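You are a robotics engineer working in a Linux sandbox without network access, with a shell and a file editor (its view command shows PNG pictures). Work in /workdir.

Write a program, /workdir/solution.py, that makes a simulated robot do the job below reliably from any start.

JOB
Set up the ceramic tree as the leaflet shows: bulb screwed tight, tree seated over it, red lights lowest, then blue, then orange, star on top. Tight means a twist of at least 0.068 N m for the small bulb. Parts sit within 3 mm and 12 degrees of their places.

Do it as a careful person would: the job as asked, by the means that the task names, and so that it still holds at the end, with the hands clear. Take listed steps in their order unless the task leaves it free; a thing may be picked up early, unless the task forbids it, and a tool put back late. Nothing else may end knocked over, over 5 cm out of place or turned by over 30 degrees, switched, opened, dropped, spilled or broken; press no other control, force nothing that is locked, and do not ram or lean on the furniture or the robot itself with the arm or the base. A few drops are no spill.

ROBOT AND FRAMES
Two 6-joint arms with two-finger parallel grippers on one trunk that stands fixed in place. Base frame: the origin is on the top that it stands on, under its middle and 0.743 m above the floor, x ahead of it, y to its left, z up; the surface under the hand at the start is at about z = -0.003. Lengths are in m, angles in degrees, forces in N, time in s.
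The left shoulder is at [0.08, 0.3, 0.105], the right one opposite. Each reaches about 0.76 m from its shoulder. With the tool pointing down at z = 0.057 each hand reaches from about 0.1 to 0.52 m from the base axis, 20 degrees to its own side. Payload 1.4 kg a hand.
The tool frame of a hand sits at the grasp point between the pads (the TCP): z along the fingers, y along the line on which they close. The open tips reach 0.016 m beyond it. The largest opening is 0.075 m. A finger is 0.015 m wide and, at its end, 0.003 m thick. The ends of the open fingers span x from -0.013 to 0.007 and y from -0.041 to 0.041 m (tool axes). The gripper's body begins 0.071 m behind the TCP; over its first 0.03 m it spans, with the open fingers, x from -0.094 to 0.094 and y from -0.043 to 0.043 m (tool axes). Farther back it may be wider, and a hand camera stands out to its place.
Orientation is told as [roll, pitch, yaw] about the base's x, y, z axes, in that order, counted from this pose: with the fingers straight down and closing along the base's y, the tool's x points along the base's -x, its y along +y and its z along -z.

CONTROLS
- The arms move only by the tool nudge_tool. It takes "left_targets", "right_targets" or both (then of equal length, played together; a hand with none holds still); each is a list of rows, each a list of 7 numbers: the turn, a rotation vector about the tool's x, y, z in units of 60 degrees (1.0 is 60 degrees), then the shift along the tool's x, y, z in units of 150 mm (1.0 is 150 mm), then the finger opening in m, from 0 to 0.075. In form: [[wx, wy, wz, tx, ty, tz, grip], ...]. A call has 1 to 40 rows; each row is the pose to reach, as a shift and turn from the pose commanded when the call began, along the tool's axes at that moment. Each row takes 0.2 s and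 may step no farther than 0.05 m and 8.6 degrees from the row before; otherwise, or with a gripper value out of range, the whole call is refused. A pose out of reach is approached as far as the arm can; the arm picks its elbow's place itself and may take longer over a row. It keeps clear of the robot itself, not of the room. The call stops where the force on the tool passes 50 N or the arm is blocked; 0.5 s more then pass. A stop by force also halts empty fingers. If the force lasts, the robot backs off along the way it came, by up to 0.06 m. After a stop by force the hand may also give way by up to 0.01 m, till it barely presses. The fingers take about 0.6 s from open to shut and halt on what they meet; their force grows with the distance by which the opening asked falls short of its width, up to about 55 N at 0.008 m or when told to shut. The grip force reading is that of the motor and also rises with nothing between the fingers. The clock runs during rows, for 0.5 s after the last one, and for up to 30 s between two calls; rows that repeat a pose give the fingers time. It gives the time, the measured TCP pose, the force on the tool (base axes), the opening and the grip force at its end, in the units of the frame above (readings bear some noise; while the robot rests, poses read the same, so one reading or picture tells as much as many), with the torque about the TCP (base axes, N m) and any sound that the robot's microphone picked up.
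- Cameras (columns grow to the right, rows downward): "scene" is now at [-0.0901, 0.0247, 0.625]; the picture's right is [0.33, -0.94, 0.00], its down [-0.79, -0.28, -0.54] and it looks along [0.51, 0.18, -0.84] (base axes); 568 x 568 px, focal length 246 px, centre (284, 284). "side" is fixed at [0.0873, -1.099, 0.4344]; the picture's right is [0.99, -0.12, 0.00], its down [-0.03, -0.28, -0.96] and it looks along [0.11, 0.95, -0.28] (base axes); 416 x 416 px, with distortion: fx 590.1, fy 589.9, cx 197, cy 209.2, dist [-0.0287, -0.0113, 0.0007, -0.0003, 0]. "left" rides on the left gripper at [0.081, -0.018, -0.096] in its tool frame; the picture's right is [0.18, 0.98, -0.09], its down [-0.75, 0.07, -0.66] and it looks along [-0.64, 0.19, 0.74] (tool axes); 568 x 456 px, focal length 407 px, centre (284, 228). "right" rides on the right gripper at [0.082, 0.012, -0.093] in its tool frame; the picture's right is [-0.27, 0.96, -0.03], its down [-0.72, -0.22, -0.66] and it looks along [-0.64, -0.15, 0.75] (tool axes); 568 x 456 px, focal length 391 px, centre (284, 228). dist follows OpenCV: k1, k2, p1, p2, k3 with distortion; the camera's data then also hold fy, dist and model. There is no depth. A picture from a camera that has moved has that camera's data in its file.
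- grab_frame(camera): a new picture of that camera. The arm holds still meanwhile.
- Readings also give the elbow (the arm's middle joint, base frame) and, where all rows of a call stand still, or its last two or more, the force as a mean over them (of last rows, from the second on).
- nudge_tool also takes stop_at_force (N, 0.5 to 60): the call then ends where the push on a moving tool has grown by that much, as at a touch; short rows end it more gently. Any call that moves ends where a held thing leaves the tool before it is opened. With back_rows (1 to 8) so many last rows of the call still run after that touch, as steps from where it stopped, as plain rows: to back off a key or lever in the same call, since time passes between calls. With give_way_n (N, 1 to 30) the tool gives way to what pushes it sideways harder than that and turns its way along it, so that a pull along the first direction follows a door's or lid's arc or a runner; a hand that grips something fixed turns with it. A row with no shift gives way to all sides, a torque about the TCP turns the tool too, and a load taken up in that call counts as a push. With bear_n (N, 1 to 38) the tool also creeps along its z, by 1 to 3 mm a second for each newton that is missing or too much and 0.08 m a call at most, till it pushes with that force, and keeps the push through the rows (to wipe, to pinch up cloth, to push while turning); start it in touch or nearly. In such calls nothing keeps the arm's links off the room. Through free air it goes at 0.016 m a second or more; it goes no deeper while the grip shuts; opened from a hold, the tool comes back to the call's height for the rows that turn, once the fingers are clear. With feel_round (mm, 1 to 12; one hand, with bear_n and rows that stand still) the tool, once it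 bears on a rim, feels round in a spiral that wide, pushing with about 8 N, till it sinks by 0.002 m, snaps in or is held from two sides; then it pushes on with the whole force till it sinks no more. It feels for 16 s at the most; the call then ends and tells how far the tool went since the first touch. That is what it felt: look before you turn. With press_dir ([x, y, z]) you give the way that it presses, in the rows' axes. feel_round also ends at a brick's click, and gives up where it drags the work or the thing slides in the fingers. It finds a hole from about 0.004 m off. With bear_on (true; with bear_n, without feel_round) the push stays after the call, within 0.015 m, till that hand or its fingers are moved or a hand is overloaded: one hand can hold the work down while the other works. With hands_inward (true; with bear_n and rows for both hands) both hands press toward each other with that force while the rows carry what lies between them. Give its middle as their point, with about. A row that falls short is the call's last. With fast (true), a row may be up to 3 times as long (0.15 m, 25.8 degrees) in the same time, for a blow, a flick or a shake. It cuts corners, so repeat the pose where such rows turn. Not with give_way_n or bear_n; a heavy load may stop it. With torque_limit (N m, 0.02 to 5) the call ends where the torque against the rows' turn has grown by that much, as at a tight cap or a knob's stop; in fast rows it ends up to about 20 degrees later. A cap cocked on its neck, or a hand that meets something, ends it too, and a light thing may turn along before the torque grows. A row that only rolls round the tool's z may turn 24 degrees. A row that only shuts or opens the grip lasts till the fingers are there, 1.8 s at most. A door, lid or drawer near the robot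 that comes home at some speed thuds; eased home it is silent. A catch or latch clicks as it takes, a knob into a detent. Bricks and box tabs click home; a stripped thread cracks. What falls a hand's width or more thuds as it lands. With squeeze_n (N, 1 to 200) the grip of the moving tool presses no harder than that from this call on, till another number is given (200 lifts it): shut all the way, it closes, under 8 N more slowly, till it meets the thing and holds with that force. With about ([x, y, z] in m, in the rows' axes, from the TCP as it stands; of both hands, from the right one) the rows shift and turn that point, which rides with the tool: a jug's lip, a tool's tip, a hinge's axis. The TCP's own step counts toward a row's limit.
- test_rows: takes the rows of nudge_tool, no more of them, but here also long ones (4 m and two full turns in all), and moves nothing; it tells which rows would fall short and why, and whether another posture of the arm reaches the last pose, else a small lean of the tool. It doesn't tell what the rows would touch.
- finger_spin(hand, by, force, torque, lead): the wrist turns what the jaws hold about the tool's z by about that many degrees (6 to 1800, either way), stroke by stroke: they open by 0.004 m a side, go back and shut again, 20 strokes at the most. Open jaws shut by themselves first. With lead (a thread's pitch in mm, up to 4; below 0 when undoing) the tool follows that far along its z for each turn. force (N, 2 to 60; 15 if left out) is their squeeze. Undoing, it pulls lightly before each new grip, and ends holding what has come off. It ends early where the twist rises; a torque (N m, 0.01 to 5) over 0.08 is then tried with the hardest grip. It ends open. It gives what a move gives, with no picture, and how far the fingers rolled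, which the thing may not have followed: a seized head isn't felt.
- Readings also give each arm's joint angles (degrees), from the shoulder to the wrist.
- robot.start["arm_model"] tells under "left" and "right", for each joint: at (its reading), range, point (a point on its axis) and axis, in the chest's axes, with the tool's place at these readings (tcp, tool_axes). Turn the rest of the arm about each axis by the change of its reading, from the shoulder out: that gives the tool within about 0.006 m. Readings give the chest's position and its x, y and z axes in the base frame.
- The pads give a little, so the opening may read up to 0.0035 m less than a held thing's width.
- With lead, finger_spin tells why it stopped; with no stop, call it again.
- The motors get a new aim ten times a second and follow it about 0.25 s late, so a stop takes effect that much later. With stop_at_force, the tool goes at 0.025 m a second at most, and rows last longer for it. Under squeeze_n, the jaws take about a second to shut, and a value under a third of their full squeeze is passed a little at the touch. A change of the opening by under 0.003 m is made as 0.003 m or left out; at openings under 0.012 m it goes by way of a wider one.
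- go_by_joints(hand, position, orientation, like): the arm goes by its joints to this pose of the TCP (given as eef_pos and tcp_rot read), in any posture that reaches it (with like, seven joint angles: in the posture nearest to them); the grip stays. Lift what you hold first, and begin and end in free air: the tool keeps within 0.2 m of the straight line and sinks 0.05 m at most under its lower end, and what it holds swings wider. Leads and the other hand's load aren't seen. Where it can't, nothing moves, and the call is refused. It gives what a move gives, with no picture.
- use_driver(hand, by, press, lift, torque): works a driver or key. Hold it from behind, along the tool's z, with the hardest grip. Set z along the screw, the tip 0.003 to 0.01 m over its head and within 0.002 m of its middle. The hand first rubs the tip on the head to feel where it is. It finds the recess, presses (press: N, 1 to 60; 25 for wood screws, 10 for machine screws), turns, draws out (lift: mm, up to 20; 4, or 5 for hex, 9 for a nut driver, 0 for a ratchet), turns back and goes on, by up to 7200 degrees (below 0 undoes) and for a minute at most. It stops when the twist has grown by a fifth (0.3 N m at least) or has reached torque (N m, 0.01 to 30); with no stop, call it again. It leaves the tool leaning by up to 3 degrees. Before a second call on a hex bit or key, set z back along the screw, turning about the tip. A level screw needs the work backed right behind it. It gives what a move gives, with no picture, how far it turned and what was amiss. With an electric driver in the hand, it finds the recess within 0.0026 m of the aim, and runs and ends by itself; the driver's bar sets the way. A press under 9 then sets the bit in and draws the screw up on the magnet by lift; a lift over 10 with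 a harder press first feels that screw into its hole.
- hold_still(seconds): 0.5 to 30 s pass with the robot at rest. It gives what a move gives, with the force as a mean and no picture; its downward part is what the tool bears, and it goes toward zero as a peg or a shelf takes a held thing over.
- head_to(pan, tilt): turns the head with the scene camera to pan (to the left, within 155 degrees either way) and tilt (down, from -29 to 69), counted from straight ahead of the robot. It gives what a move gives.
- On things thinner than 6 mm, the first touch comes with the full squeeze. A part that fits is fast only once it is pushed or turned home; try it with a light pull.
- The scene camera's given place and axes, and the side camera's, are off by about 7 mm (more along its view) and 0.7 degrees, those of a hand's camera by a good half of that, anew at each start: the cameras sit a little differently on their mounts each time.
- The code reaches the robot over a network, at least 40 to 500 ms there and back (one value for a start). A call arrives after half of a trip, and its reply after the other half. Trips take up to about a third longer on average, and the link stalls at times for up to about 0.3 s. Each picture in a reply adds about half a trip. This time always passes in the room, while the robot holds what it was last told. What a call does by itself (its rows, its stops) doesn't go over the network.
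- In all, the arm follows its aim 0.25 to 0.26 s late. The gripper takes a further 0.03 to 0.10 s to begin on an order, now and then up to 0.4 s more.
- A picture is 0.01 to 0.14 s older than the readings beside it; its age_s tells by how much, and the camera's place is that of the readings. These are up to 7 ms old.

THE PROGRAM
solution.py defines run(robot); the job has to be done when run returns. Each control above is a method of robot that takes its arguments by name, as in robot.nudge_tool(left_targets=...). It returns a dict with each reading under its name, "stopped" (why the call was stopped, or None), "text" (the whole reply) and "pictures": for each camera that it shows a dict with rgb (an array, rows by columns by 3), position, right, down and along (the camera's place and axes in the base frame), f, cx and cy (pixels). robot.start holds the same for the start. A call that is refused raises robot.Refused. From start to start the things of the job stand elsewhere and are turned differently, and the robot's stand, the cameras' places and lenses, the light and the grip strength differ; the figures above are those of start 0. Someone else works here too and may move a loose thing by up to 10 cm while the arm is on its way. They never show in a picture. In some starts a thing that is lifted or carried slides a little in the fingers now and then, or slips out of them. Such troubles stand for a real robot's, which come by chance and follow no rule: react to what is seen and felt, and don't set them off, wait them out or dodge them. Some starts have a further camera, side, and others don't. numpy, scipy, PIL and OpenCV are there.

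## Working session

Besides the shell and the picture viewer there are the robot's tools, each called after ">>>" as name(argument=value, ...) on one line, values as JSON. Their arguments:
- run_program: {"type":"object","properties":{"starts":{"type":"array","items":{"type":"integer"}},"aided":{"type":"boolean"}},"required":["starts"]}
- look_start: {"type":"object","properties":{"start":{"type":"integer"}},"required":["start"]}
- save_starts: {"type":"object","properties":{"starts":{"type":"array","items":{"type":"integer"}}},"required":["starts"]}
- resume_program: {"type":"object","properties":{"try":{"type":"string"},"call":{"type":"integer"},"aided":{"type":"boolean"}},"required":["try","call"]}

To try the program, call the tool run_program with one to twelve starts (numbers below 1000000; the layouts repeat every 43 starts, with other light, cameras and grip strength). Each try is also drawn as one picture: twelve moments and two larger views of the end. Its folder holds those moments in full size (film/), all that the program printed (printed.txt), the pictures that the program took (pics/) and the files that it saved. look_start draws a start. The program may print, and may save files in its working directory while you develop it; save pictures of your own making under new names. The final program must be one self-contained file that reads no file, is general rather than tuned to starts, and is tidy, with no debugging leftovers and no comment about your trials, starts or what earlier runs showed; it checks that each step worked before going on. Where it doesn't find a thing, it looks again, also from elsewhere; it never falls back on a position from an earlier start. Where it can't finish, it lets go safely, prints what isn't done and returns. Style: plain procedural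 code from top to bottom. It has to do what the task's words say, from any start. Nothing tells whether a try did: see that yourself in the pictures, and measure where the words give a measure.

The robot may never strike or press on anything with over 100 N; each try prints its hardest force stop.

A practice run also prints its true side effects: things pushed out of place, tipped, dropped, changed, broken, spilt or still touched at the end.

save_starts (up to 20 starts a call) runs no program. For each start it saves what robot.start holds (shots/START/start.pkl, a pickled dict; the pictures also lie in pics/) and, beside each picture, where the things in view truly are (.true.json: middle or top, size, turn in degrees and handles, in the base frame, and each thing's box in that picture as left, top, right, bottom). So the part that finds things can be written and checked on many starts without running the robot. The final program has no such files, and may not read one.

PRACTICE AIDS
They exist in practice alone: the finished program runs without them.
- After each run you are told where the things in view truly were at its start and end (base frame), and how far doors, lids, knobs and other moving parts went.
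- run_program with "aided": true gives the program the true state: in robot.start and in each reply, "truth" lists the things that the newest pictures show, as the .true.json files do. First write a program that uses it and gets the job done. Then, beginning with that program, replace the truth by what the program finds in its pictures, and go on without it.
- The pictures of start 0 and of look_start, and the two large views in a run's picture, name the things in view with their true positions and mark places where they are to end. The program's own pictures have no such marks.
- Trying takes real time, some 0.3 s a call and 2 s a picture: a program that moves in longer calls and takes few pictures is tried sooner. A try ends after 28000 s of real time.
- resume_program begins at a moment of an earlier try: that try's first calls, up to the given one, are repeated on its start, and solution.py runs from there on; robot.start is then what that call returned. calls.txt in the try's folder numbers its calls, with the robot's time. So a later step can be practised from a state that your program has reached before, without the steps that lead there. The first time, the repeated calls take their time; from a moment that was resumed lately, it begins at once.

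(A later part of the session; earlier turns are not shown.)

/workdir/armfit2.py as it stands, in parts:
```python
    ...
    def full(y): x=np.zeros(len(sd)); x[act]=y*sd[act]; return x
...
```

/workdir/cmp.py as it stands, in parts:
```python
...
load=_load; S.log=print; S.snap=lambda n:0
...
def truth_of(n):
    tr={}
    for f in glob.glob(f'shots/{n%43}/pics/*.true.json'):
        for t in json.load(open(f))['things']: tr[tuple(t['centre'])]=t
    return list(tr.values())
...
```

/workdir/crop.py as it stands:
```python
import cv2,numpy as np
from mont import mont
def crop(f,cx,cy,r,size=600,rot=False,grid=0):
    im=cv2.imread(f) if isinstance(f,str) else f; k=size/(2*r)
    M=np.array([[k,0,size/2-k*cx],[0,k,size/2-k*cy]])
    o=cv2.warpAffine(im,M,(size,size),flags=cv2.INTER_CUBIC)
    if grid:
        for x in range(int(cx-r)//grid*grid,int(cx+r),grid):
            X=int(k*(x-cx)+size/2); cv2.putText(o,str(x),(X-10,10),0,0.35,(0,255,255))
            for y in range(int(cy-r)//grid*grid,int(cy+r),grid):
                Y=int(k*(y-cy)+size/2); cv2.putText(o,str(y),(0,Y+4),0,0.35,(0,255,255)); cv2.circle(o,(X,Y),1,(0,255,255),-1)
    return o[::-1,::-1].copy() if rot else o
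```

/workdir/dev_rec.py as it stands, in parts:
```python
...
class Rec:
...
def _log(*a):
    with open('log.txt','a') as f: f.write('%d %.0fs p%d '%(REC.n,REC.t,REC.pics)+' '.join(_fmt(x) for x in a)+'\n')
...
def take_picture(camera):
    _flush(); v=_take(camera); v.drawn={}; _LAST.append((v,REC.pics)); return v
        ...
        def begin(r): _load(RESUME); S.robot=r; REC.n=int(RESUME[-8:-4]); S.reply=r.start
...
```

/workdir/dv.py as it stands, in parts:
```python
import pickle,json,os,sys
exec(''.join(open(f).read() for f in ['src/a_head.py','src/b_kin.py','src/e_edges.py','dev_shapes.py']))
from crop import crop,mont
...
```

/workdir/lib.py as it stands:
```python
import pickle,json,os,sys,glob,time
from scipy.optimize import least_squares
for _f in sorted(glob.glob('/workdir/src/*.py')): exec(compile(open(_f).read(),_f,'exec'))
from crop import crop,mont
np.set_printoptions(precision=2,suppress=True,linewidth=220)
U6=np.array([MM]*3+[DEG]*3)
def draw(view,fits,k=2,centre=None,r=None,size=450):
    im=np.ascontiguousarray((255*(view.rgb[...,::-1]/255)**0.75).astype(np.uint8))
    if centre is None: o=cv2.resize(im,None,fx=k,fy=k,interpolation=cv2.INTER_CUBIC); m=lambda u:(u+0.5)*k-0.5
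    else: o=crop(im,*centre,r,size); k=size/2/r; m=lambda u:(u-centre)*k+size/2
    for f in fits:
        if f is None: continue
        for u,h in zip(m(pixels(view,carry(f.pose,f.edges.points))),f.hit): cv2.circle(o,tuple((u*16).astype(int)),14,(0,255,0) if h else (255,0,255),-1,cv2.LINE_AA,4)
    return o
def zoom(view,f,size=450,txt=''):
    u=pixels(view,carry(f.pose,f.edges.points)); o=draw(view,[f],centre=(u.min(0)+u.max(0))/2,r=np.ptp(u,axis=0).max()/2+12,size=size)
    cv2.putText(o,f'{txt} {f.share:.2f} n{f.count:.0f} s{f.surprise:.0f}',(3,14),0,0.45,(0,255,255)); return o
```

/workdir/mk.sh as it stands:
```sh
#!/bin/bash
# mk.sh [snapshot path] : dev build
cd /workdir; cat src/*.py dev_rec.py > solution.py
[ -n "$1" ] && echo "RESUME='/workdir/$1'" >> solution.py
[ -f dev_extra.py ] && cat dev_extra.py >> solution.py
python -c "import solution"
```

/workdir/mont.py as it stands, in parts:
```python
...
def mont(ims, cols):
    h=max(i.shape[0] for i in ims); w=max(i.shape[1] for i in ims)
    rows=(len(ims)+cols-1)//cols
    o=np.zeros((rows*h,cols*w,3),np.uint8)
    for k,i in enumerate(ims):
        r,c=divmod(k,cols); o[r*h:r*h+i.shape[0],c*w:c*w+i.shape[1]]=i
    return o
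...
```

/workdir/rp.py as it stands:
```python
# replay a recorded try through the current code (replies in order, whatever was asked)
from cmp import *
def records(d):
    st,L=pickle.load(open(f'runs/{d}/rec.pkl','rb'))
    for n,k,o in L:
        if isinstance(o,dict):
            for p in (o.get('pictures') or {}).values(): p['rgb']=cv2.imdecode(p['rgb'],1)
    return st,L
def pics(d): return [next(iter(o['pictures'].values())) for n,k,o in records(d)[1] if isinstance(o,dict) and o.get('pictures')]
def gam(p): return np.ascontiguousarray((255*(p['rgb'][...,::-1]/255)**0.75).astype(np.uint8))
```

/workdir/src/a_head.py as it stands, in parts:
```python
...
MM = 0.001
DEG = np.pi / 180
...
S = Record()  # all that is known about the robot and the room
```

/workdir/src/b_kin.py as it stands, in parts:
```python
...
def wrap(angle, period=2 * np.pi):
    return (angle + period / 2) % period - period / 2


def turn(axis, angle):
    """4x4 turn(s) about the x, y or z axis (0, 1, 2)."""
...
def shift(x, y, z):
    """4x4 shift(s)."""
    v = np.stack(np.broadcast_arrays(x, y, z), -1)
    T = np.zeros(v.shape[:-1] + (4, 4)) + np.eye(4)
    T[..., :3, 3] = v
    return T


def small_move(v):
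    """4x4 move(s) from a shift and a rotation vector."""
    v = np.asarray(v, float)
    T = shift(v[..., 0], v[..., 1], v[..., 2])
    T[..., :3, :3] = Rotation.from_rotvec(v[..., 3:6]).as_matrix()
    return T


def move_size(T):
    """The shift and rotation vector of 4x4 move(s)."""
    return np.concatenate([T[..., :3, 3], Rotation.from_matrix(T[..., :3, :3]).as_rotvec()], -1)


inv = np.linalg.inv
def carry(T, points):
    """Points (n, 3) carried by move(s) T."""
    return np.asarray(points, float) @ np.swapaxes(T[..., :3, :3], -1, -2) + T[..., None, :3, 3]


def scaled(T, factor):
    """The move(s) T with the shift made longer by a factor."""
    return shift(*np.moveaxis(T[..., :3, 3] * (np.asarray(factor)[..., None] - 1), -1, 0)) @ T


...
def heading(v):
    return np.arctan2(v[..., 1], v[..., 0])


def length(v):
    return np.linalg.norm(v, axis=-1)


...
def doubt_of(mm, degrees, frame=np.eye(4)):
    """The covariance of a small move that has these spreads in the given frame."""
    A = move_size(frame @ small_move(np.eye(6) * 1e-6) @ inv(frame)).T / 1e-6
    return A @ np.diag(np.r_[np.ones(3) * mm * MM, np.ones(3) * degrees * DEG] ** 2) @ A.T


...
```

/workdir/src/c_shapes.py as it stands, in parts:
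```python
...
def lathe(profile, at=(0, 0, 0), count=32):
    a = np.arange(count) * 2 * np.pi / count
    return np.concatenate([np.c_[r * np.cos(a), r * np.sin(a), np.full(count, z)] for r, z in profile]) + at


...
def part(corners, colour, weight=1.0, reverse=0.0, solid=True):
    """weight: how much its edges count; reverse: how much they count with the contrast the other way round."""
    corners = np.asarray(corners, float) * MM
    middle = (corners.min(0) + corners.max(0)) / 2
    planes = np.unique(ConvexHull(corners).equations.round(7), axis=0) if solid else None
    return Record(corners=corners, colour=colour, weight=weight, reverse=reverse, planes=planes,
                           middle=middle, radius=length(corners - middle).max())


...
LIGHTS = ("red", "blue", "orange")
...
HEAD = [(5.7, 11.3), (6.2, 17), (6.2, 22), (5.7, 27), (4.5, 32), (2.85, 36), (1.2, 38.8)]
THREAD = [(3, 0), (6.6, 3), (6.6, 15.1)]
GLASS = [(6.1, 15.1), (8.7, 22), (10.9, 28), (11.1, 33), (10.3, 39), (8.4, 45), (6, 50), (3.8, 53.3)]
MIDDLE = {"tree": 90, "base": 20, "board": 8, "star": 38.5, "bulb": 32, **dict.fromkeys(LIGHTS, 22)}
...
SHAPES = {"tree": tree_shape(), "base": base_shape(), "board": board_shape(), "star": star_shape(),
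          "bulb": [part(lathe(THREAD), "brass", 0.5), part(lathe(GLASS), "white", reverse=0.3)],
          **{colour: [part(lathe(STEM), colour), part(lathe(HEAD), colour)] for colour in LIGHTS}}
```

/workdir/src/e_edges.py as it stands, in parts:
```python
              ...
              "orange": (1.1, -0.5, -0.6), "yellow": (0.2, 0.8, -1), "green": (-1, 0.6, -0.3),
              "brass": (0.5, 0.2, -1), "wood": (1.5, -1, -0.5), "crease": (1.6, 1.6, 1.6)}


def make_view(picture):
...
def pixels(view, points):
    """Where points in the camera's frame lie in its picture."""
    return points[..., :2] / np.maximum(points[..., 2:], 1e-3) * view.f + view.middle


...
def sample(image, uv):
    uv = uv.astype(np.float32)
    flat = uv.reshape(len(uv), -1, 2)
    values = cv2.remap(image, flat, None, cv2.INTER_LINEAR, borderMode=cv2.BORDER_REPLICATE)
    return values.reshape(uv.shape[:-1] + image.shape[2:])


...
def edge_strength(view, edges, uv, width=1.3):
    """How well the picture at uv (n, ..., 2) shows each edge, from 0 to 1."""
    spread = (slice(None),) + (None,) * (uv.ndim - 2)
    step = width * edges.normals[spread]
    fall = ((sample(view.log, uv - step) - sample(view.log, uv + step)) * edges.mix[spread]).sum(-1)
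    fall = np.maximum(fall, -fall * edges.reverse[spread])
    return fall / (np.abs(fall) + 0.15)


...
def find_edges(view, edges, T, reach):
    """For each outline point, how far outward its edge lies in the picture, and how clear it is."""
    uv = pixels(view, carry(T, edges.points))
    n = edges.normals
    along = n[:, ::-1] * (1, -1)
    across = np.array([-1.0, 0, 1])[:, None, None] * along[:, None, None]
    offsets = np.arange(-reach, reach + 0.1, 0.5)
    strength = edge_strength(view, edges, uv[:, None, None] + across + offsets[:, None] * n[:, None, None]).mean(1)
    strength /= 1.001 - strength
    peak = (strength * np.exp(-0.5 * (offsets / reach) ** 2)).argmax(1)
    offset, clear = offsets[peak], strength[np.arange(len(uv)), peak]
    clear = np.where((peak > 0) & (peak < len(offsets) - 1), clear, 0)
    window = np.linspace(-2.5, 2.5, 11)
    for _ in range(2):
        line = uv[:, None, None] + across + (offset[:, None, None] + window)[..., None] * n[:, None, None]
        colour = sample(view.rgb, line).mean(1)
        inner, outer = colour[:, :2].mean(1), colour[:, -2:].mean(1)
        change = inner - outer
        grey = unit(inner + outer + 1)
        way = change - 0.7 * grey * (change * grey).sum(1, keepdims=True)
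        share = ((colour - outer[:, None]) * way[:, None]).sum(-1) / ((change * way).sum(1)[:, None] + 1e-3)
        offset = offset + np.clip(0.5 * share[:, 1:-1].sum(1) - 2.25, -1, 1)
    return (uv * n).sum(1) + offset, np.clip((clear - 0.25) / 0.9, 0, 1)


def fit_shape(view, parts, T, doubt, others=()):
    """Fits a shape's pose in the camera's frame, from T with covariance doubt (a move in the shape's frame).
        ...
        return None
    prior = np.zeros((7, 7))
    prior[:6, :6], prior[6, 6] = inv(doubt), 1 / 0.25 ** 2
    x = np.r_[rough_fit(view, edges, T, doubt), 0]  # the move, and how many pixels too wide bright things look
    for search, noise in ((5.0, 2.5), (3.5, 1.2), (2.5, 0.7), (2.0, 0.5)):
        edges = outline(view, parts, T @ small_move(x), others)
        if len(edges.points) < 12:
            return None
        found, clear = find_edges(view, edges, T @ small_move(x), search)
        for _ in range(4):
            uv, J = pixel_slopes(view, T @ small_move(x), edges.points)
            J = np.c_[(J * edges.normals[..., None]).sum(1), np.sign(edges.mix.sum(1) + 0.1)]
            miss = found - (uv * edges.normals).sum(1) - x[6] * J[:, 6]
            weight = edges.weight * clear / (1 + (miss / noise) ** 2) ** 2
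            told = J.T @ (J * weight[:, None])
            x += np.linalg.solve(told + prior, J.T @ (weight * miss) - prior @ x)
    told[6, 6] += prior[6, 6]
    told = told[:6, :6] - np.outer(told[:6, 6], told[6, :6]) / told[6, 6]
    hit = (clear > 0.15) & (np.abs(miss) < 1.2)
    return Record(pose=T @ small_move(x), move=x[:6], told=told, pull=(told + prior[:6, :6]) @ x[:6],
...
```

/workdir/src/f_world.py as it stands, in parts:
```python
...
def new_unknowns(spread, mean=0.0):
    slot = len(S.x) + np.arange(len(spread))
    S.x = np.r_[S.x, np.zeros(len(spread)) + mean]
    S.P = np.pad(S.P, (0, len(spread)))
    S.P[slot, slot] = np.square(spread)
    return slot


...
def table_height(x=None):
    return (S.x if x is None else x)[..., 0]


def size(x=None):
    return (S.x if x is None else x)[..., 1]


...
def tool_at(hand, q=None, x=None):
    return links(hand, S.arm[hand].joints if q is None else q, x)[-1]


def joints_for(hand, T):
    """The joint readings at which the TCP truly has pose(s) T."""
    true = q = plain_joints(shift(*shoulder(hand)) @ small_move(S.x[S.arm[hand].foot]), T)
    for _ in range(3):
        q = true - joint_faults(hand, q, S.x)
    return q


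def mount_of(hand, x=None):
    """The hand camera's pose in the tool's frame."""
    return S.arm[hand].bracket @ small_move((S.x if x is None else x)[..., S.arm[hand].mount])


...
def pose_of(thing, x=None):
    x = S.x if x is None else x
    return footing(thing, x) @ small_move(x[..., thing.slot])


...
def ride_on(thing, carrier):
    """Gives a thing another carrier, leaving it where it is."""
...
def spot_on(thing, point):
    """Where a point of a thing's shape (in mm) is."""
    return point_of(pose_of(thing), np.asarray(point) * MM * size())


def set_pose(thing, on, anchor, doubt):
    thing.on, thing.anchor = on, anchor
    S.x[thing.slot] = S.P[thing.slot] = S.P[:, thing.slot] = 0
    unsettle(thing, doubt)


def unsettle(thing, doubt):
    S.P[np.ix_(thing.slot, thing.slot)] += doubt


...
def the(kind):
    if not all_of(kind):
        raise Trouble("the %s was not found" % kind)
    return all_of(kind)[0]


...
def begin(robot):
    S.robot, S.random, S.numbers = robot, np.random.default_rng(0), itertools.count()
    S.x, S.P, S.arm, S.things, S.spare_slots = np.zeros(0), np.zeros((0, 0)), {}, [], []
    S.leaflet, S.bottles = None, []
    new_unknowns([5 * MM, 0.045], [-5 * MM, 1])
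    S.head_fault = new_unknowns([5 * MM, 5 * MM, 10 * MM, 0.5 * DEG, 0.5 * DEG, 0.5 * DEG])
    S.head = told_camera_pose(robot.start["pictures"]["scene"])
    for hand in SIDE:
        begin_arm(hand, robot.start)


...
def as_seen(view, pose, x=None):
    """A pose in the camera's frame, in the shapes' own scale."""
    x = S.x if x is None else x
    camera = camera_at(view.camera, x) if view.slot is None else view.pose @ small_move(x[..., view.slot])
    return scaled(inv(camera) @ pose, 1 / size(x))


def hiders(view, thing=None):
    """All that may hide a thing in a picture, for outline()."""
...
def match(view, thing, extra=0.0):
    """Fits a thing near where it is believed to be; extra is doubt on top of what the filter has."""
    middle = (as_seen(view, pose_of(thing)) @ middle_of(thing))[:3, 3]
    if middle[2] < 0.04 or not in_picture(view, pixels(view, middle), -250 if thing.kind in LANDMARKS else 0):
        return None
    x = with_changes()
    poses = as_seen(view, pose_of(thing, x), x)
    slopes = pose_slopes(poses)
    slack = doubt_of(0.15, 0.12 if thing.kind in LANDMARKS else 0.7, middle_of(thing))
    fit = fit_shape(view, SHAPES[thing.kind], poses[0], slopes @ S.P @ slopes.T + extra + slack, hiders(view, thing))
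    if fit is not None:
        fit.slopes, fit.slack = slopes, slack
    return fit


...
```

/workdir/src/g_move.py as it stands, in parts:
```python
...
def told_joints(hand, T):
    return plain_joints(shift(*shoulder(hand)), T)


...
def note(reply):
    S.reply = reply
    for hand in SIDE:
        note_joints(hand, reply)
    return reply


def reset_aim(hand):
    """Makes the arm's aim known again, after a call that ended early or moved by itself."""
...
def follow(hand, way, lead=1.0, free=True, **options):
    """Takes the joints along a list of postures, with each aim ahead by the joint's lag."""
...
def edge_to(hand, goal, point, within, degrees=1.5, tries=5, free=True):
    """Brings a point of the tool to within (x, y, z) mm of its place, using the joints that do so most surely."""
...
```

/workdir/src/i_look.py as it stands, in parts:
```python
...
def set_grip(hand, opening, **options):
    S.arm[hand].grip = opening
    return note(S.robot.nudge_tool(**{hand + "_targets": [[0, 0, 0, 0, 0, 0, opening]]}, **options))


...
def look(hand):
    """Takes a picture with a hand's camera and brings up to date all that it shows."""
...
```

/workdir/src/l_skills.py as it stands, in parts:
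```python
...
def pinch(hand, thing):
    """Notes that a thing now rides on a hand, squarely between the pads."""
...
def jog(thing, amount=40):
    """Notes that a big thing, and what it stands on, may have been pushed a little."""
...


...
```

View /workdir/view/a.png

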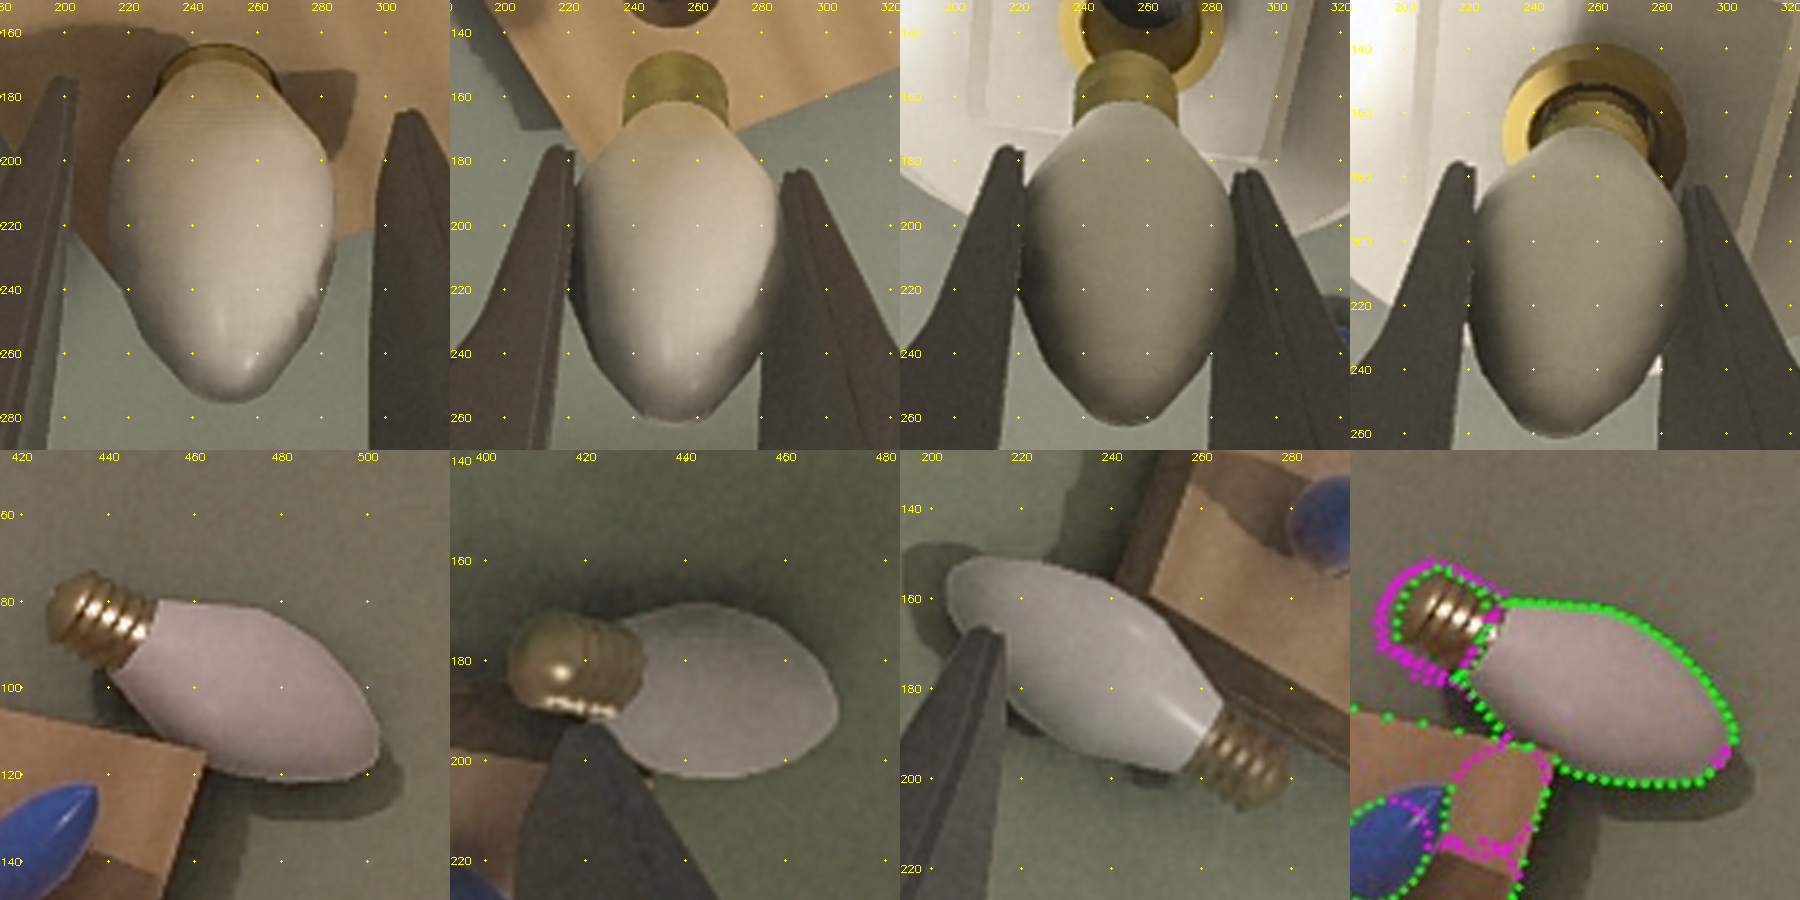

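```bash
cd /workdir && python - <<'E'
p='src/e_edges.py'; s=open(p).read()
s=s.replace('''    fall = ((sample(view.log, uv - step) - sample(view.log, uv + step)) * edges.mix[spread]).sum(-1)
    fall = np.maximum(fall, -fall * edges.reverse[spread])
''','''    change = sample(view.log, uv - step) - sample(view.log, uv + step)
    fall = (change * edges.mix[spread]).sum(-1)
    loose = edges.reverse > 0
    fall[loose] = np.maximum(fall[loose], (length(change[loose] @ ANY_CHANGE) - 0.02) * edges.reverse[spread][loose])
''')
s=s.replace('''"crease": (1.6, 1.6, 1.6)}
''','''"crease": (1.6, 1.6, 1.6)}
ANY_CHANGE = np.float32([(0.33, 0.34, 0.33), (1.4, -1.4, 0), (0.6, 0.6, -1.2)]).T
''')
s=s.replace("    return (uv * n).sum(1) + offset, np.clip((clear - 0.25) / 0.9, 0, 1)","    brighter = np.tanh(5 * np.log((inner.sum(1) + 30) / (outer.sum(1) + 30)))\n    return (uv * n).sum(1) + offset, np.clip((clear - 0.25) / 0.9, 0, 1), brighter")
s=s.replace("found, clear = find_edges","found, clear, brighter = find_edges").replace("np.sign(edges.mix.sum(1) + 0.1)]","brighter]")
s=s.replace("how far outward its edge lies in the picture, and how clear it is.","how far outward its edge lies, how clear it is, and if its inside is the brighter.")
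open(p,'w').write(s)
p='src/c_shapes.py'; s=open(p).read()
s=s.replace("THREAD = [(3, 0), (6.6, 3), (6.6, 15.1)]","THREAD = [(2, 0), (5.9, 3.5), (5.9, 15.1)]")
s=s.replace('''[part(lathe(THREAD), "brass", 0.5), part(lathe(GLASS), "white", reverse=0.3)]''','''[part(lathe(THREAD), "brass", 0.7, reverse=0.7), part(lathe(GLASS), "white", reverse=1)]''')
s=s.replace("how much they count with the contrast the other way round","how much they count with any other kind of contrast")
open(p,'w').write(s)
E
cat >> rp.py <<'E'
class Done(Exception): pass
class Replay:
    class Refused(Exception): pass
    def __init__(s,d,skip=0): s.start,s.L=records(d); s.i=skip
    def __getattr__(s,n):
        def f(**k):
            if s.i>=len(s.L): raise Done()
            if n!='grab_frame' and s.L[s.i][0]=='grab_frame': return s.last
            while n=='grab_frame' and s.L[s.i][0]!=n:
                s.last=note(s.L[s.i][2]); s.i+=1
                if s.i>=len(s.L): raise Done()
            o=s.L[s.i][2]; s.i+=1
            if isinstance(o,str): raise s.Refused(o)
            if n!='grab_frame': s.last=o
            return o
        return f
def walk(d,skip=0):
    """yields the hand before each picture, with the joints noted"""
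    R=Replay(d,skip); S.robot=R; k=0
    while R.i<len(R.L):
        n,a,o=R.L[R.i]
        if n=='grab_frame':
            k+=1; i=R.i; yield k,a['camera']; R.i=i+1
        else:
            R.i+=1
            if isinstance(o,dict) and 'left_eef_pos' in o: note(o)
E
cat > t.py <<'E'
from rp import *
import lib
obs=[]
def add(v,T,oth): 
    f=fit_shape(v,SHAPES['bulb'],T,doubt_of(2,4,shift(0,0,.03)),oth)
    if f is not None and f.share>.7 and f.count>35: obs.append([v,f.pose,oth,f])
for d in ('010_start12','010_start13'):
    load(glob.glob(f'runs/{d}/snap*')[0])
    for k,h in walk(d):
        if k>10: v=look(h); t=the('bulb'); add(v,as_seen(v,pose_of(t)),hiders(v,t))
load('runs/011_start0/snap_0067.pkl'); t=the('bulb')
for k,h in walk('011_start0'):
    if k in (5,6,7,9): v=take_picture(h); add(v,as_seen(v,pose_of(t)),hiders(v,t)[:1])
print(len(obs))
p0=np.array([2,5.9,3.5,15.1]+[r for r,z in GLASS]); Z=[z for r,z in GLASS][1:]
def shape(p): return [part(lathe([(p[0],0),(p[1],p[2]),(p[1],p[3])]),'brass',.7,.7),part(lathe(list(zip(p[4:],[p[3]]+Z))),'white',1,1)]
def sd(v,T,pt,uv):
    h=cv2.convexHull((pixels(v,carry(T,pt.corners))-uv.mean(0)).astype(np.float32)); return np.array([-cv2.pointPolygonTest(h,tuple(u),True) for u in (uv-uv.mean(0)).tolist()])
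for it in range(2):
    D=[]
    for o in obs:
        f=o[3]=fit_shape(o[0],shape(p0),o[1],doubt_of(1,2,shift(0,0,.03)),o[2]); o[1]=f.pose; uv=pixels(o[0],carry(f.pose,f.edges.points)); n=f.edges.normals
        D.append((uv+n*(f.found-(uv*n).sum(1))[:,None],f.edges.owner,f.clear))
    def res(x):
        sh=shape(x[:len(p0)]); return np.concatenate([sd(o[0],o[1]@small_move(np.r_[m,0]*U6),sh[k],uv[ow==k])*c[ow==k] for o,(uv,ow,c),m in zip(obs,D,x[len(p0):].reshape(-1,5)-10) for k in (0,1) if (ow==k).any()]+[(x[len(p0):]-10)*.1])
    r=least_squares(res,np.r_[p0,np.full(5*len(obs),10.)],loss='cauchy',f_scale=.4,diff_step=2e-3,max_nfev=8); p0=r.x[:len(p0)]; print(p0,np.abs(r.fun).mean())
cv2.imwrite('view/a.png',mont([zoom(o[0],o[3],380) for o in obs[-10:]],5))
print([move_size(inv(shift(0,0,.032*size())@turn(1,np.pi)@shift(0,0,-.008))@np.eye(4))[:3]/MM]+[(mount_of('left')@scaled(o[3].pose,size()))[:3,2:].T*[[57],[1000]] for o in obs[-4:]])
E
python t.py
```

```text
8
[ 0.98  5.92  4.37 14.8   5.99  8.55 10.76 11.07 10.09  8.44  5.93  3.86] 0.28635949588130744
[ 1.66  5.97  4.12 14.45  5.97 -7.62 10.92 11.14 10.1   8.46  5.97  3.87] 0.30259081385429143
[array([ 0.  ,  0.  , 41.91]), array([[ -0.26,  -2.35, -56.95],
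       [ -0.36,   1.54,  45.03]]), array([[ -0.41,  -2.29, -56.95],
       [ -0.63,   1.58,  45.49]]), array([[ -0.8 ,  -2.27, -56.95],
       [ -0.67,   1.61,  45.85]]), array([[ -0.74,  -2.27, -56.95],
       [ -0.61,   1.6 ,  45.76]])]
```

View /workdir/view/a.png

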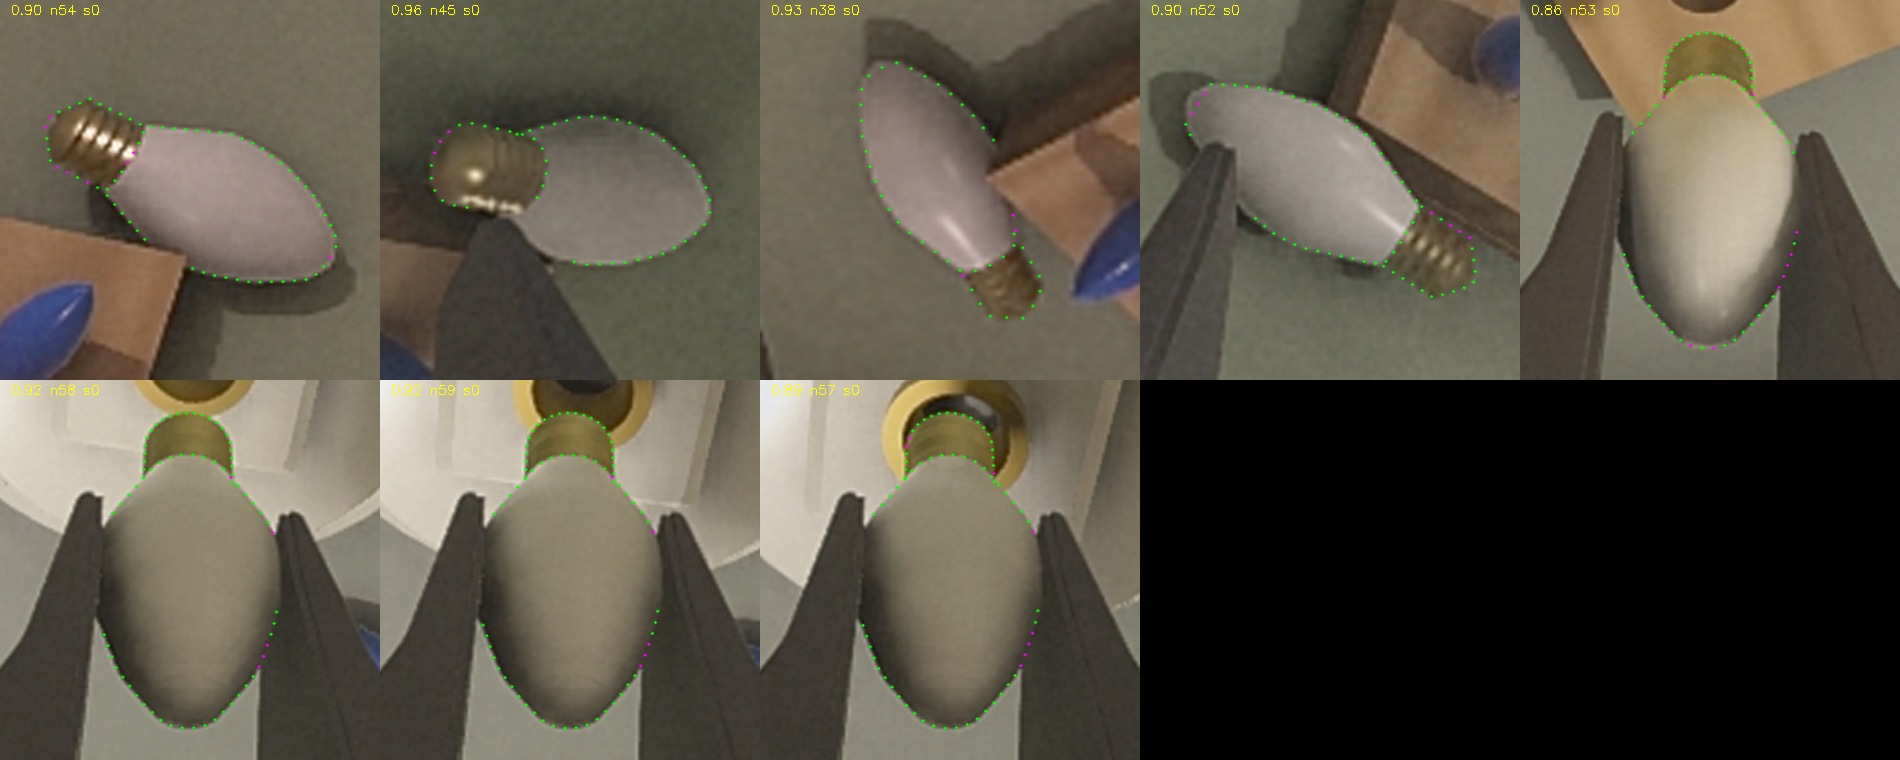

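```bash
cd /workdir && python - <<'E'
p='src/c_shapes.py'; s=open(p).read()
s=s.replace("THREAD = [(2, 0), (5.9, 3.5), (5.9, 15.1)]","THREAD = [(1.6, 0), (5.95, 4.2), (5.95, 14.6)]")
s=s.replace("GLASS = [(6.1, 15.1), (8.7, 22), (10.9, 28), (11.1, 33), (10.3, 39), (8.4, 45), (6, 50), (3.8, 53.3)]","GLASS = [(6, 14.6), (10.9, 28), (11.1, 33), (10.1, 39), (8.45, 45), (5.95, 50), (3.85, 53.3)]")
open(p,'w').write(s)
p='src/f_world.py'; s=open(p).read()
s=s.replace('''    poses = as_seen(view, pose_of(thing, x), x)
''','''    poses = as_seen(view, pose_of(thing, x), x)
    if thing.kind in S.own_size:
        poses = scaled(poses, 1 / x[:, S.own_size[thing.kind]])
''')
s=s.replace('''    S.head_fault = ''','''    bulb, star, light = new_unknowns([0.015] * 3, 1)
    S.own_size = {"bulb": bulb, "star": star, **dict.fromkeys(LIGHTS, light)}
    S.head_fault = ''')
open(p,'w').write(s)
E
cat > t.py <<'E'
from rp import *
import lib
R={}
for n in range(30):
    tr={t['name']:t for t in truth_of(n)}
    if 'ceramic tree' in tr:
        for k,t in tr.items(): R.setdefault(k,[]).append(np.array(t['size'])/tr['ceramic tree']['size'][2]*187)
for k,v in R.items(): print(k,len(v),np.mean(v,0),np.std(v,0))
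load('runs/010_start0/snap_0036.pkl'); a,b,c=new_unknowns([.015]*3,1); S.own_size={'bulb':a,'star':b,**dict.fromkeys(LIGHTS,c)}; t=the('bulb'); unsettle(t,doubt_of(2,4))
for k,h in walk('010_start0'):
    if k>5: look(h)
print(S.x[[1,a,b,c]].round(3).tolist(),(pose_of(t)[2,3]-table_height())/MM)
for k,h in walk('011_start0'):
    if k==5: pass
    tr={x['name']:np.array(x['centre']) for x in S.robot.L[S.robot.i][2]['truth']}
    look(h)
    print(k,S.x[[1,a,c]].round(3).tolist(),'z est %.1f true %.0f'%((spot_on(t,(0,0,26.65))[2]-table_height())/MM,tr['small bulb'][2]/MM+3),(spot_on(t,(0,0,26.65))-spot_on(the('base'),(0,0,21.5))-tr['small bulb']+tr.get('tree base',np.nan))/MM,(inv(tool_at(h))@pose_of(t))[:3,3]/MM)
    if k==4: note(S.robot.L[S.robot.i][2]); pinch(h,t)
E
python t.py
```

```text
tree base 29 [123.29 123.29  43.29] [0.37 0.37 0.26]
ceramic tree 29 [130.82 130.82 187.  ] [0.31 0.31 0.  ]
peg light 29 [13.02 13.02 39.16] [0.31 0.31 0.27]
star 29 [45.97 12.05 62.32] [0.32 0.32 0.27]
small bulb 29 [22.05 22.05 54.37] [0.29 0.29 0.28]
tree leaflet 3 [439.67 202.04 277.41] [6.11 2.81 3.85]
air freshener can 1 [ 58.57  58.57 221.93] [0. 0. 0.]
peg board 3 [177.04 191.13  16.15] [0.3  0.09 0.21]
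[1.06, 0.999, 0.994, 0.988] 2.8911939390367434
1 [1.06, 0.998, 0.988] z est 31.2 true 33 [ 0.96  0.   -1.62] [ 0.65 -1.65 86.67]
2 [1.06, 0.996, 0.988] z est 31.1 true 33 [ 0.93  0.02 -1.64] [ 0.8  -0.54 62.05]
3 [1.059, 0.995, 0.988] z est 31.1 true 33 [ 0.88  0.01 -1.66] [ 0.48 -0.71 50.42]
4 [1.059, 0.995, 0.988] z est 31.1 true 33 [ 0.83  0.02 -1.67] [ 0.35 -1.59 38.58]
5 [1.059, 0.995, 0.988] z est 71.2 true 70 [ 0.15 -1.01  1.45] [ 1.21  0.61 41.71]
6 [1.059, 0.995, 0.988] z est 104.7 true 103 [0.97 0.99 1.96] [ 0.81  0.85 42.09]
7 [1.059, 0.994, 0.989] z est 90.3 true 89 [1.   0.8  1.56] [ 0.59  0.98 42.32]
8 [1.059, 0.994, 0.989] z est 81.1 true 80 [0.44 0.8  1.31] [ 0.48  1.05 42.49]
9 [1.059, 0.993, 0.989] z est 76.9 true 76 [0.45 1.32 1.18] [ 0.43  1.09 42.61]
10 [1.059, 0.993, 0.989] z est 75.0 true 75 [0.75 0.76 0.28] [ 0.4   1.11 42.7 ]
11 [1.059, 0.993, 0.989] z est 73.5 true 73 [0.85 0.47 0.74] [ 0.37  1.13 42.77]
12 [1.059, 0.993, 0.989] z est 71.2 true 71 [0.73 0.61 0.43] [ 0.35  1.15 42.83]
13 [1.059, 0.993, 0.99] z est 70.1 true 70 [0.28 0.74 0.34] [ 0.33  1.16 42.87]
14 [1.059, 0.993, 0.99] z est 67.0 true 67 [0.32 1.27 0.27] [ 0.09  1.18 42.92]
15 [1.059, 0.993, 0.99] z est 66.9 true 67 [0.29 1.19 0.11] [-0.08  1.18 42.97]
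16 [1.059, 0.993, 0.99] z est 66.7 true 67 [ 0.27  1.17 -0.08] [-0.22  1.18 43.  ]
17 [1.059, 0.993, 0.99] z est 65.5 true 66 [ 0.29 -0.29 -0.26] [-1.24  3.56 42.75]
```

```bash
cd /workdir && head -2 runs/011_start0/calls.txt; tail -8 runs/011_start0/calls.txt; cat > dev_extra.py <<'E'
def _run(robot):
    begin(robot); a,b,c=new_unknowns([.015]*3,1); S.own_size={'bulb':a,'star':b,**dict.fromkeys(LIGHTS,c)}
    hand='left'; note(robot.start); thing=the('bulb'); reset_aim(hand)
    def tr():
        look(hand); _log({t['name'][-4:]:(t['centre'],t['yaw'],t['tilt']) for t in REC.truth if t['name'] in ('small bulb','tree base')},np.array(S.reply[hand+'_force']),S.reply[hand+'_ft_torque'],S.arm[hand].joints/DEG,tool_at(hand)[:3,3]/MM,S.arm[hand].width)
    tr(); ride_on(thing,the('base'))
    for by in (90,180,360,360,360,360):
        note(robot.finger_spin(hand=hand,by=by,force=14,torque=0.08,lead=2.5)); jog(the('base'),1000); tr()
E
./mk.sh runs/011_start0/snap_0067.pkl
```

```text
1 0.8 s go_by_joints
2 4.8 s nudge_tool
76 130.8 s nudge_tool
77 131.0 s grab_frame
78 132.4 s nudge_tool
79 132.6 s grab_frame
80 134.0 s nudge_tool
81 134.1 s grab_frame
82 135.6 s nudge_tool
83 135.7 s grab_frame
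```

>>> resume_program(try="011_start0", call=77, aided=true)

```text
start 0: the program ran to its end; ended at 347 s after 14 calls; force stops 0; side effects: the hand isn't clear of tree bulb; picture: runs/012_start0/film.png
truly, at the start (base frame, m): tree base middle [0.239, 0.14, 0.02], turned -154.0 degrees; ceramic tree middle [0.225, 0.35, 0.095], turned 28.0 degrees; peg light middle [0.24, -0.165, 0.023], turned -95.0 degrees; peg light middle [0.282, -0.119, 0.023], turned 138.0 degrees; peg light middle [0.409, -0.08, 0.018], turned -46.0 degrees; peg light middle [0.364, -0.218, 0.004], turned -178.0 degrees; peg light middle [0.301, -0.232, 0.004], turned 156.0 degrees; peg light middle [0.271, 0.036, 0.004], turned -178.0 degrees; peg light middle [0.265, -0.241, 0.004], turned 1.0 degrees; peg light middle [0.186, 0.048, 0.004], turned 169.0 degrees; peg light middle [0.232, -0.033, 0.023], turned -171.0 degrees; peg light middle [0.279, -0.074, 0.023], turned -20.0 degrees; peg light middle [0.417, -0.176, 0.018], turned 147.0 degrees; peg light middle [0.326, -0.116, 0.023], turned 163.0 degrees; star middle [0.379, -0.113, 0.035], turned 98.0 degrees; small bulb middle [0.374, -0.025, 0.03], turned 132.0 degrees
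truly, at the end (base frame, m): tree base middle [0.249, 0.139, 0.02], turned -156.0 degrees; ceramic tree middle [0.225, 0.35, 0.095], turned 28.0 degrees; peg light middle [0.24, -0.165, 0.023], turned -95.0 degrees; peg light middle [0.282, -0.119, 0.023], turned 138.0 degrees; peg light middle [0.409, -0.08, 0.018], turned -46.0 degrees; peg light middle [0.364, -0.218, 0.004], turned -178.0 degrees; peg light middle [0.301, -0.232, 0.004], turned 156.0 degrees; peg light middle [0.271, 0.036, 0.004], turned -178.0 degrees; peg light middle [0.265, -0.241, 0.004], turned 1.0 degrees; peg light middle [0.186, 0.048, 0.004], turned 169.0 degrees; peg light middle [0.233, -0.033, 0.023], turned -171.0 degrees; peg light middle [0.279, -0.075, 0.023], turned -20.0 degrees; peg light middle [0.417, -0.176, 0.018], turned 147.0 degrees; peg light middle [0.326, -0.116, 0.023], turned 163.0 degrees; star middle [0.379, -0.113, 0.035], turned 98.0 degrees; small bulb middle [0.249, 0.139, 0.057], turned -128.0 degrees
```

```bash
cd /workdir && cat > lg.sh <<'E'
#!/bin/bash
for d in "$@"; do grep -v '^[0-9]* [0-9]*s p[0-9]*   [0-9]' /workdir/runs/$d/log.txt; done
E
chmod +x lg.sh; ./lg.sh 012_start0
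```

```text
69 132s p1 {'base': ([0.239, 0.14, 0.02], -154.0, 0), 'bulb': ([0.24, 0.137, 0.064], -80.0, 5)} [0.6,-0.5,1.7] [-0.03, -0.01, -0.03] [-55.0,-1.0,116.8,70.9,-3.9,100.5] [239.9,138.2,77.1] 0.0222
70 180s p1 !! finger_spin None fingers rolled: 90.0|strokes: 2
71 180s p2 {'base': ([0.244, 0.14, 0.02], -154.0, 0), 'bulb': ([0.244, 0.14, 0.062], -167.0, 0)} [-0.1,-2.3,0.6] [0.02, 0.03, 0.02] [-54.0,4.0,112.1,70.7,-3.7,77.4] [244.4,136.3,77.2] 0.0747
72 250s p2 !! finger_spin None fingers rolled: 180.0|strokes: 4
73 250s p3 {'base': ([0.247, 0.139, 0.02], -153.0, 0), 'bulb': ([0.247, 0.139, 0.061], 16.0, 0)} [-0.2,0.4,-0.2] [-0.02, 0.01, 0.04] [-47.8,10.2,104.4,70.9,-4.1,27.1] [249.8,137.3,82.2] 0.0751
74 287s p3 !! finger_spin None fingers rolled: 360.0|strokes: 3
75 287s p4 {'base': ([0.248, 0.139, 0.02], -153.0, 0), 'bulb': ([0.248, 0.139, 0.058], 26.0, 0)} [0.7,-0.7,0.6] [0.0, 0.0, 0.04] [-46.9,9.1,104.2,71.9,-4.2,23.6] [248.6,141.9,87.9] 0.0344
76 322s p4 !! finger_spin the twist at the wrist rose to the torque asked for fingers rolled: 152.0|strokes: 5|stopped: the twist at the wrist rose to the torque asked for
77 322s p5 {'base': ([0.249, 0.139, 0.02], -156.0, 0), 'bulb': ([0.249, 0.139, 0.057], -129.0, 0)} [0.4,-0.2,0.7] [0.03, 0.01, -0.06] [-49.5,8.5,104.3,73.0,-4.6,37.4] [248.2,140.5,91.2] 0.0289
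78 334s p5 !! finger_spin the twist at the wrist rose to the torque asked for fingers rolled: 2.0|strokes: 2|stopped: the twist at the wrist rose to the torque asked for
79 334s p6 {'base': ([0.249, 0.139, 0.02], -156.0, 0), 'bulb': ([0.249, 0.139, 0.057], -128.0, 0)} [0.0,1.6,0.1] [0.0, 0.0, 0.0] [-50.7,7.8,105.1,73.2,-5.0,44.1] [247.8,140.4,91.6] 0.0259
80 347s p6 !! finger_spin the twist at the wrist rose to the torque asked for fingers rolled: 6.0|strokes: 2|stopped: the twist at the wrist rose to the torque asked for
81 347s p7 {'base': ([0.249, 0.139, 0.02], -156.0, 0), 'bulb': ([0.249, 0.139, 0.057], -128.0, 0)} [-0.8,1.2,-1.1] [0.02, -0.02, -0.02] [-51.8,6.8,106.1,73.4,-5.2,52.1] [248.1,140.5,92.1] 0.0259
81 347s p7 size 1.061 table -5.0 real 235
```

```bash
cd /workdir && cat > dev_extra.py <<'E'
def _run(robot):
    begin(robot); a,b,c=new_unknowns([.015]*3,1); S.own_size={'bulb':a,'star':b,**dict.fromkeys(LIGHTS,c)}
    hand='left'; arm=S.arm[hand]; note(robot.start); thing=the('bulb'); base=the('base'); reset_aim(hand)
    def tr(tag):
        look(hand); _log(tag,[(t['centre'],t['yaw'],t['tilt']) for t in REC.truth if t['name'] in ('small bulb','tree base')],np.array(S.reply[hand+'_force']),S.reply[hand+'_ft_torque'][2],'lag6 %.2f'%((told_joints(hand,arm.aim)-arm.joints)[5]/DEG),'z %.1f'%((inv(pose_of(base))@pose_of(thing))[2,3]/MM/size()),arm.width,S.reply[hand+'_gripper_force'])
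    set_pose(thing,base,shift(0,0,.036),doubt_of(np.array([.3,.3,2]),1))
    def at(a,dz=0): return shift(*spot_on(base,(0,0,0))[:2],spot_on(thing,(0,0,32))[2]+.008+dz)@turn(2,a)@turn(1,np.pi)
    A=np.arange(-180,180,5)*DEG; q=joints_for(hand,at(A)); a0=A[np.nanargmin(np.abs(q[:,5]-100*DEG))]+150*DEG
    for sq,lim,press in [(8,0,.005),(8,.1,.005),(8,.06,.005),(8,0,.005),(8,0,.005),(5,0,.005),(8,.1,.008),(8,0,.008),(14,0,.012),(25,0,.02),(55,0,.03)]:
        set_grip(hand,.036); now=heading(-tool_at(hand)[:,0]); span=150*DEG if press<.006 else 30*DEG; st=a0-150*DEG+span
        follow(hand,list(joints_for(hand,at(np.linspace(now,now+wrap(st-now),12)))),pace=1); jog(base,300); unsettle(thing,doubt_of(np.array([0,0,1]),0)); look(hand)
        edge_to(hand,at(st),(0,0,.008),np.array([1,1,1.5]),2,2); set_grip(hand,0,squeeze_n=sq)
        ok=follow(hand,list(joints_for(hand,at(np.linspace(st,st-span,int(span/DEG/7)),-press))),free=False,still=3,**({'torque_limit':lim} if lim else {}))
        jog(base,300); tr('sq %d lim %.2f %s'%(sq,lim,ok))
E
./mk.sh runs/011_start0/snap_0067.pkl
```

```text
(no output)
```

>>> resume_program(try="011_start0", call=77, aided=true)

```text
start 0: the program ran to its end; ended at 313 s after 92 calls; force stops 0; side effects: tree bulb is still touched; picture: runs/013_start0/film.png
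truly, at the start (base frame, m): tree base middle [0.239, 0.14, 0.02], turned -154.0 degrees; ceramic tree middle [0.225, 0.35, 0.095], turned 28.0 degrees; peg light middle [0.24, -0.165, 0.023], turned -95.0 degrees; peg light middle [0.282, -0.119, 0.023], turned 138.0 degrees; peg light middle [0.409, -0.08, 0.018], turned -46.0 degrees; peg light middle [0.364, -0.218, 0.004], turned -178.0 degrees; peg light middle [0.301, -0.232, 0.004], turned 156.0 degrees; peg light middle [0.271, 0.036, 0.004], turned -178.0 degrees; peg light middle [0.265, -0.241, 0.004], turned 1.0 degrees; peg light middle [0.186, 0.048, 0.004], turned 169.0 degrees; peg light middle [0.232, -0.033, 0.023], turned -171.0 degrees; peg light middle [0.279, -0.074, 0.023], turned -20.0 degrees; peg light middle [0.417, -0.176, 0.018], turned 147.0 degrees; peg light middle [0.326, -0.116, 0.023], turned 163.0 degrees; star middle [0.379, -0.113, 0.035], turned 98.0 degrees; small bulb middle [0.374, -0.025, 0.03], turned 132.0 degrees
truly, at the end (base frame, m): tree base middle [0.263, 0.139, 0.02], turned 164.0 degrees; ceramic tree middle [0.225, 0.35, 0.095], turned 28.0 degrees; peg light middle [0.24, -0.165, 0.023], turned -95.0 degrees; peg light middle [0.282, -0.119, 0.023], turned 138.0 degrees; peg light middle [0.409, -0.08, 0.018], turned -46.0 degrees; peg light middle [0.364, -0.218, 0.004], turned -178.0 degrees; peg light middle [0.301, -0.232, 0.004], turned 156.0 degrees; peg light middle [0.271, 0.036, 0.004], turned -178.0 degrees; peg light middle [0.265, -0.241, 0.004], turned 1.0 degrees; peg light middle [0.186, 0.048, 0.004], turned 169.0 degrees; peg light middle [0.233, -0.033, 0.023], turned -171.0 degrees; peg light middle [0.279, -0.075, 0.023], turned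 -20.0 degrees; peg light middle [0.417, -0.176, 0.018], turned 147.0 degrees; peg light middle [0.326, -0.116, 0.023], turned 163.0 degrees; star middle [0.379, -0.113, 0.035], turned 98.0 degrees; small bulb middle [0.263, 0.139, 0.057], turned -169.0 degrees
```

```bash
cd /workdir && ./lg.sh 013_start0
```

```text
77 151s p2 sq 8 lim 0.00 True [([0.239, 0.14, 0.02], -154.0, 0), ([0.239, 0.14, 0.062], 130.0, 0)] [0.4,-0.7,3.0] 0.07 lag6 0.88 z 33.9 0.0218 10.4
86 171s p4 sq 8 lim 0.10 True [([0.239, 0.14, 0.02], -154.0, 0), ([0.239, 0.14, 0.061], -19.0, 0)] [-0.1,-2.0,1.6] 0.03 lag6 0.89 z 33.0 0.0218 11.6
95 193s p6 sq 8 lim 0.06 True [([0.239, 0.14, 0.02], -154.0, 0), ([0.239, 0.14, 0.06], -168.0, 0)] [1.5,-1.3,4.1] 0.04 lag6 1.17 z 32.0 0.0222 10.9
103 211s p8 sq 8 lim 0.00 True [([0.239, 0.14, 0.02], -154.0, 0), ([0.239, 0.14, 0.059], 42.0, 0)] [0.5,0.1,1.7] 0.04 lag6 0.85 z 31.0 0.0218 10.6
113 231s p10 sq 8 lim 0.00 True [([0.239, 0.14, 0.02], -154.0, 0), ([0.239, 0.14, 0.057], -107.0, 0)] [0.0,-2.1,4.5] 0.08 lag6 0.78 z 29.9 0.0218 11.3
123 252s p12 sq 5 lim 0.00 True [([0.239, 0.14, 0.02], -154.0, 0), ([0.239, 0.14, 0.057], -127.0, 0)] [0.5,-1.1,1.9] 0.1 lag6 1.14 z 29.3 0.0222 5.6
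131 266s p14 sq 8 lim 0.10 True [([0.239, 0.14, 0.02], -154.0, 0), ([0.239, 0.14, 0.057], -127.0, 0)] [1.1,-1.1,4.8] 0.13 lag6 1.54 z 29.4 0.0218 10
138 278s p16 sq 8 lim 0.00 True [([0.239, 0.14, 0.02], -154.0, 0), ([0.239, 0.14, 0.057], -127.0, 0)] [0.4,-1.5,4.1] 0.2 lag6 1.90 z 29.3 0.0218 11
145 290s p18 sq 14 lim 0.00 True [([0.24, 0.14, 0.02], -157.0, 0), ([0.24, 0.14, 0.057], -130.0, 0)] [-1.4,-0.9,7.8] 0.3 lag6 2.76 z 29.3 0.0218 14.9
152 302s p20 sq 25 lim 0.00 True [([0.249, 0.14, 0.02], -174.0, 0), ([0.249, 0.14, 0.057], -148.0, 0)] [-1.5,0.6,11.1] 0.3 lag6 2.61 z 29.1 0.0218 21.8
159 313s p22 sq 55 lim 0.00 True [([0.262, 0.14, 0.02], 164.0, 0), ([0.262, 0.14, 0.057], -169.0, 0)] [-3.0,0.9,14.9] 0.38 lag6 2.72 z 29.2 0.0215 57.9
159 313s p22 size 1.060 table -5.0 real 220
```

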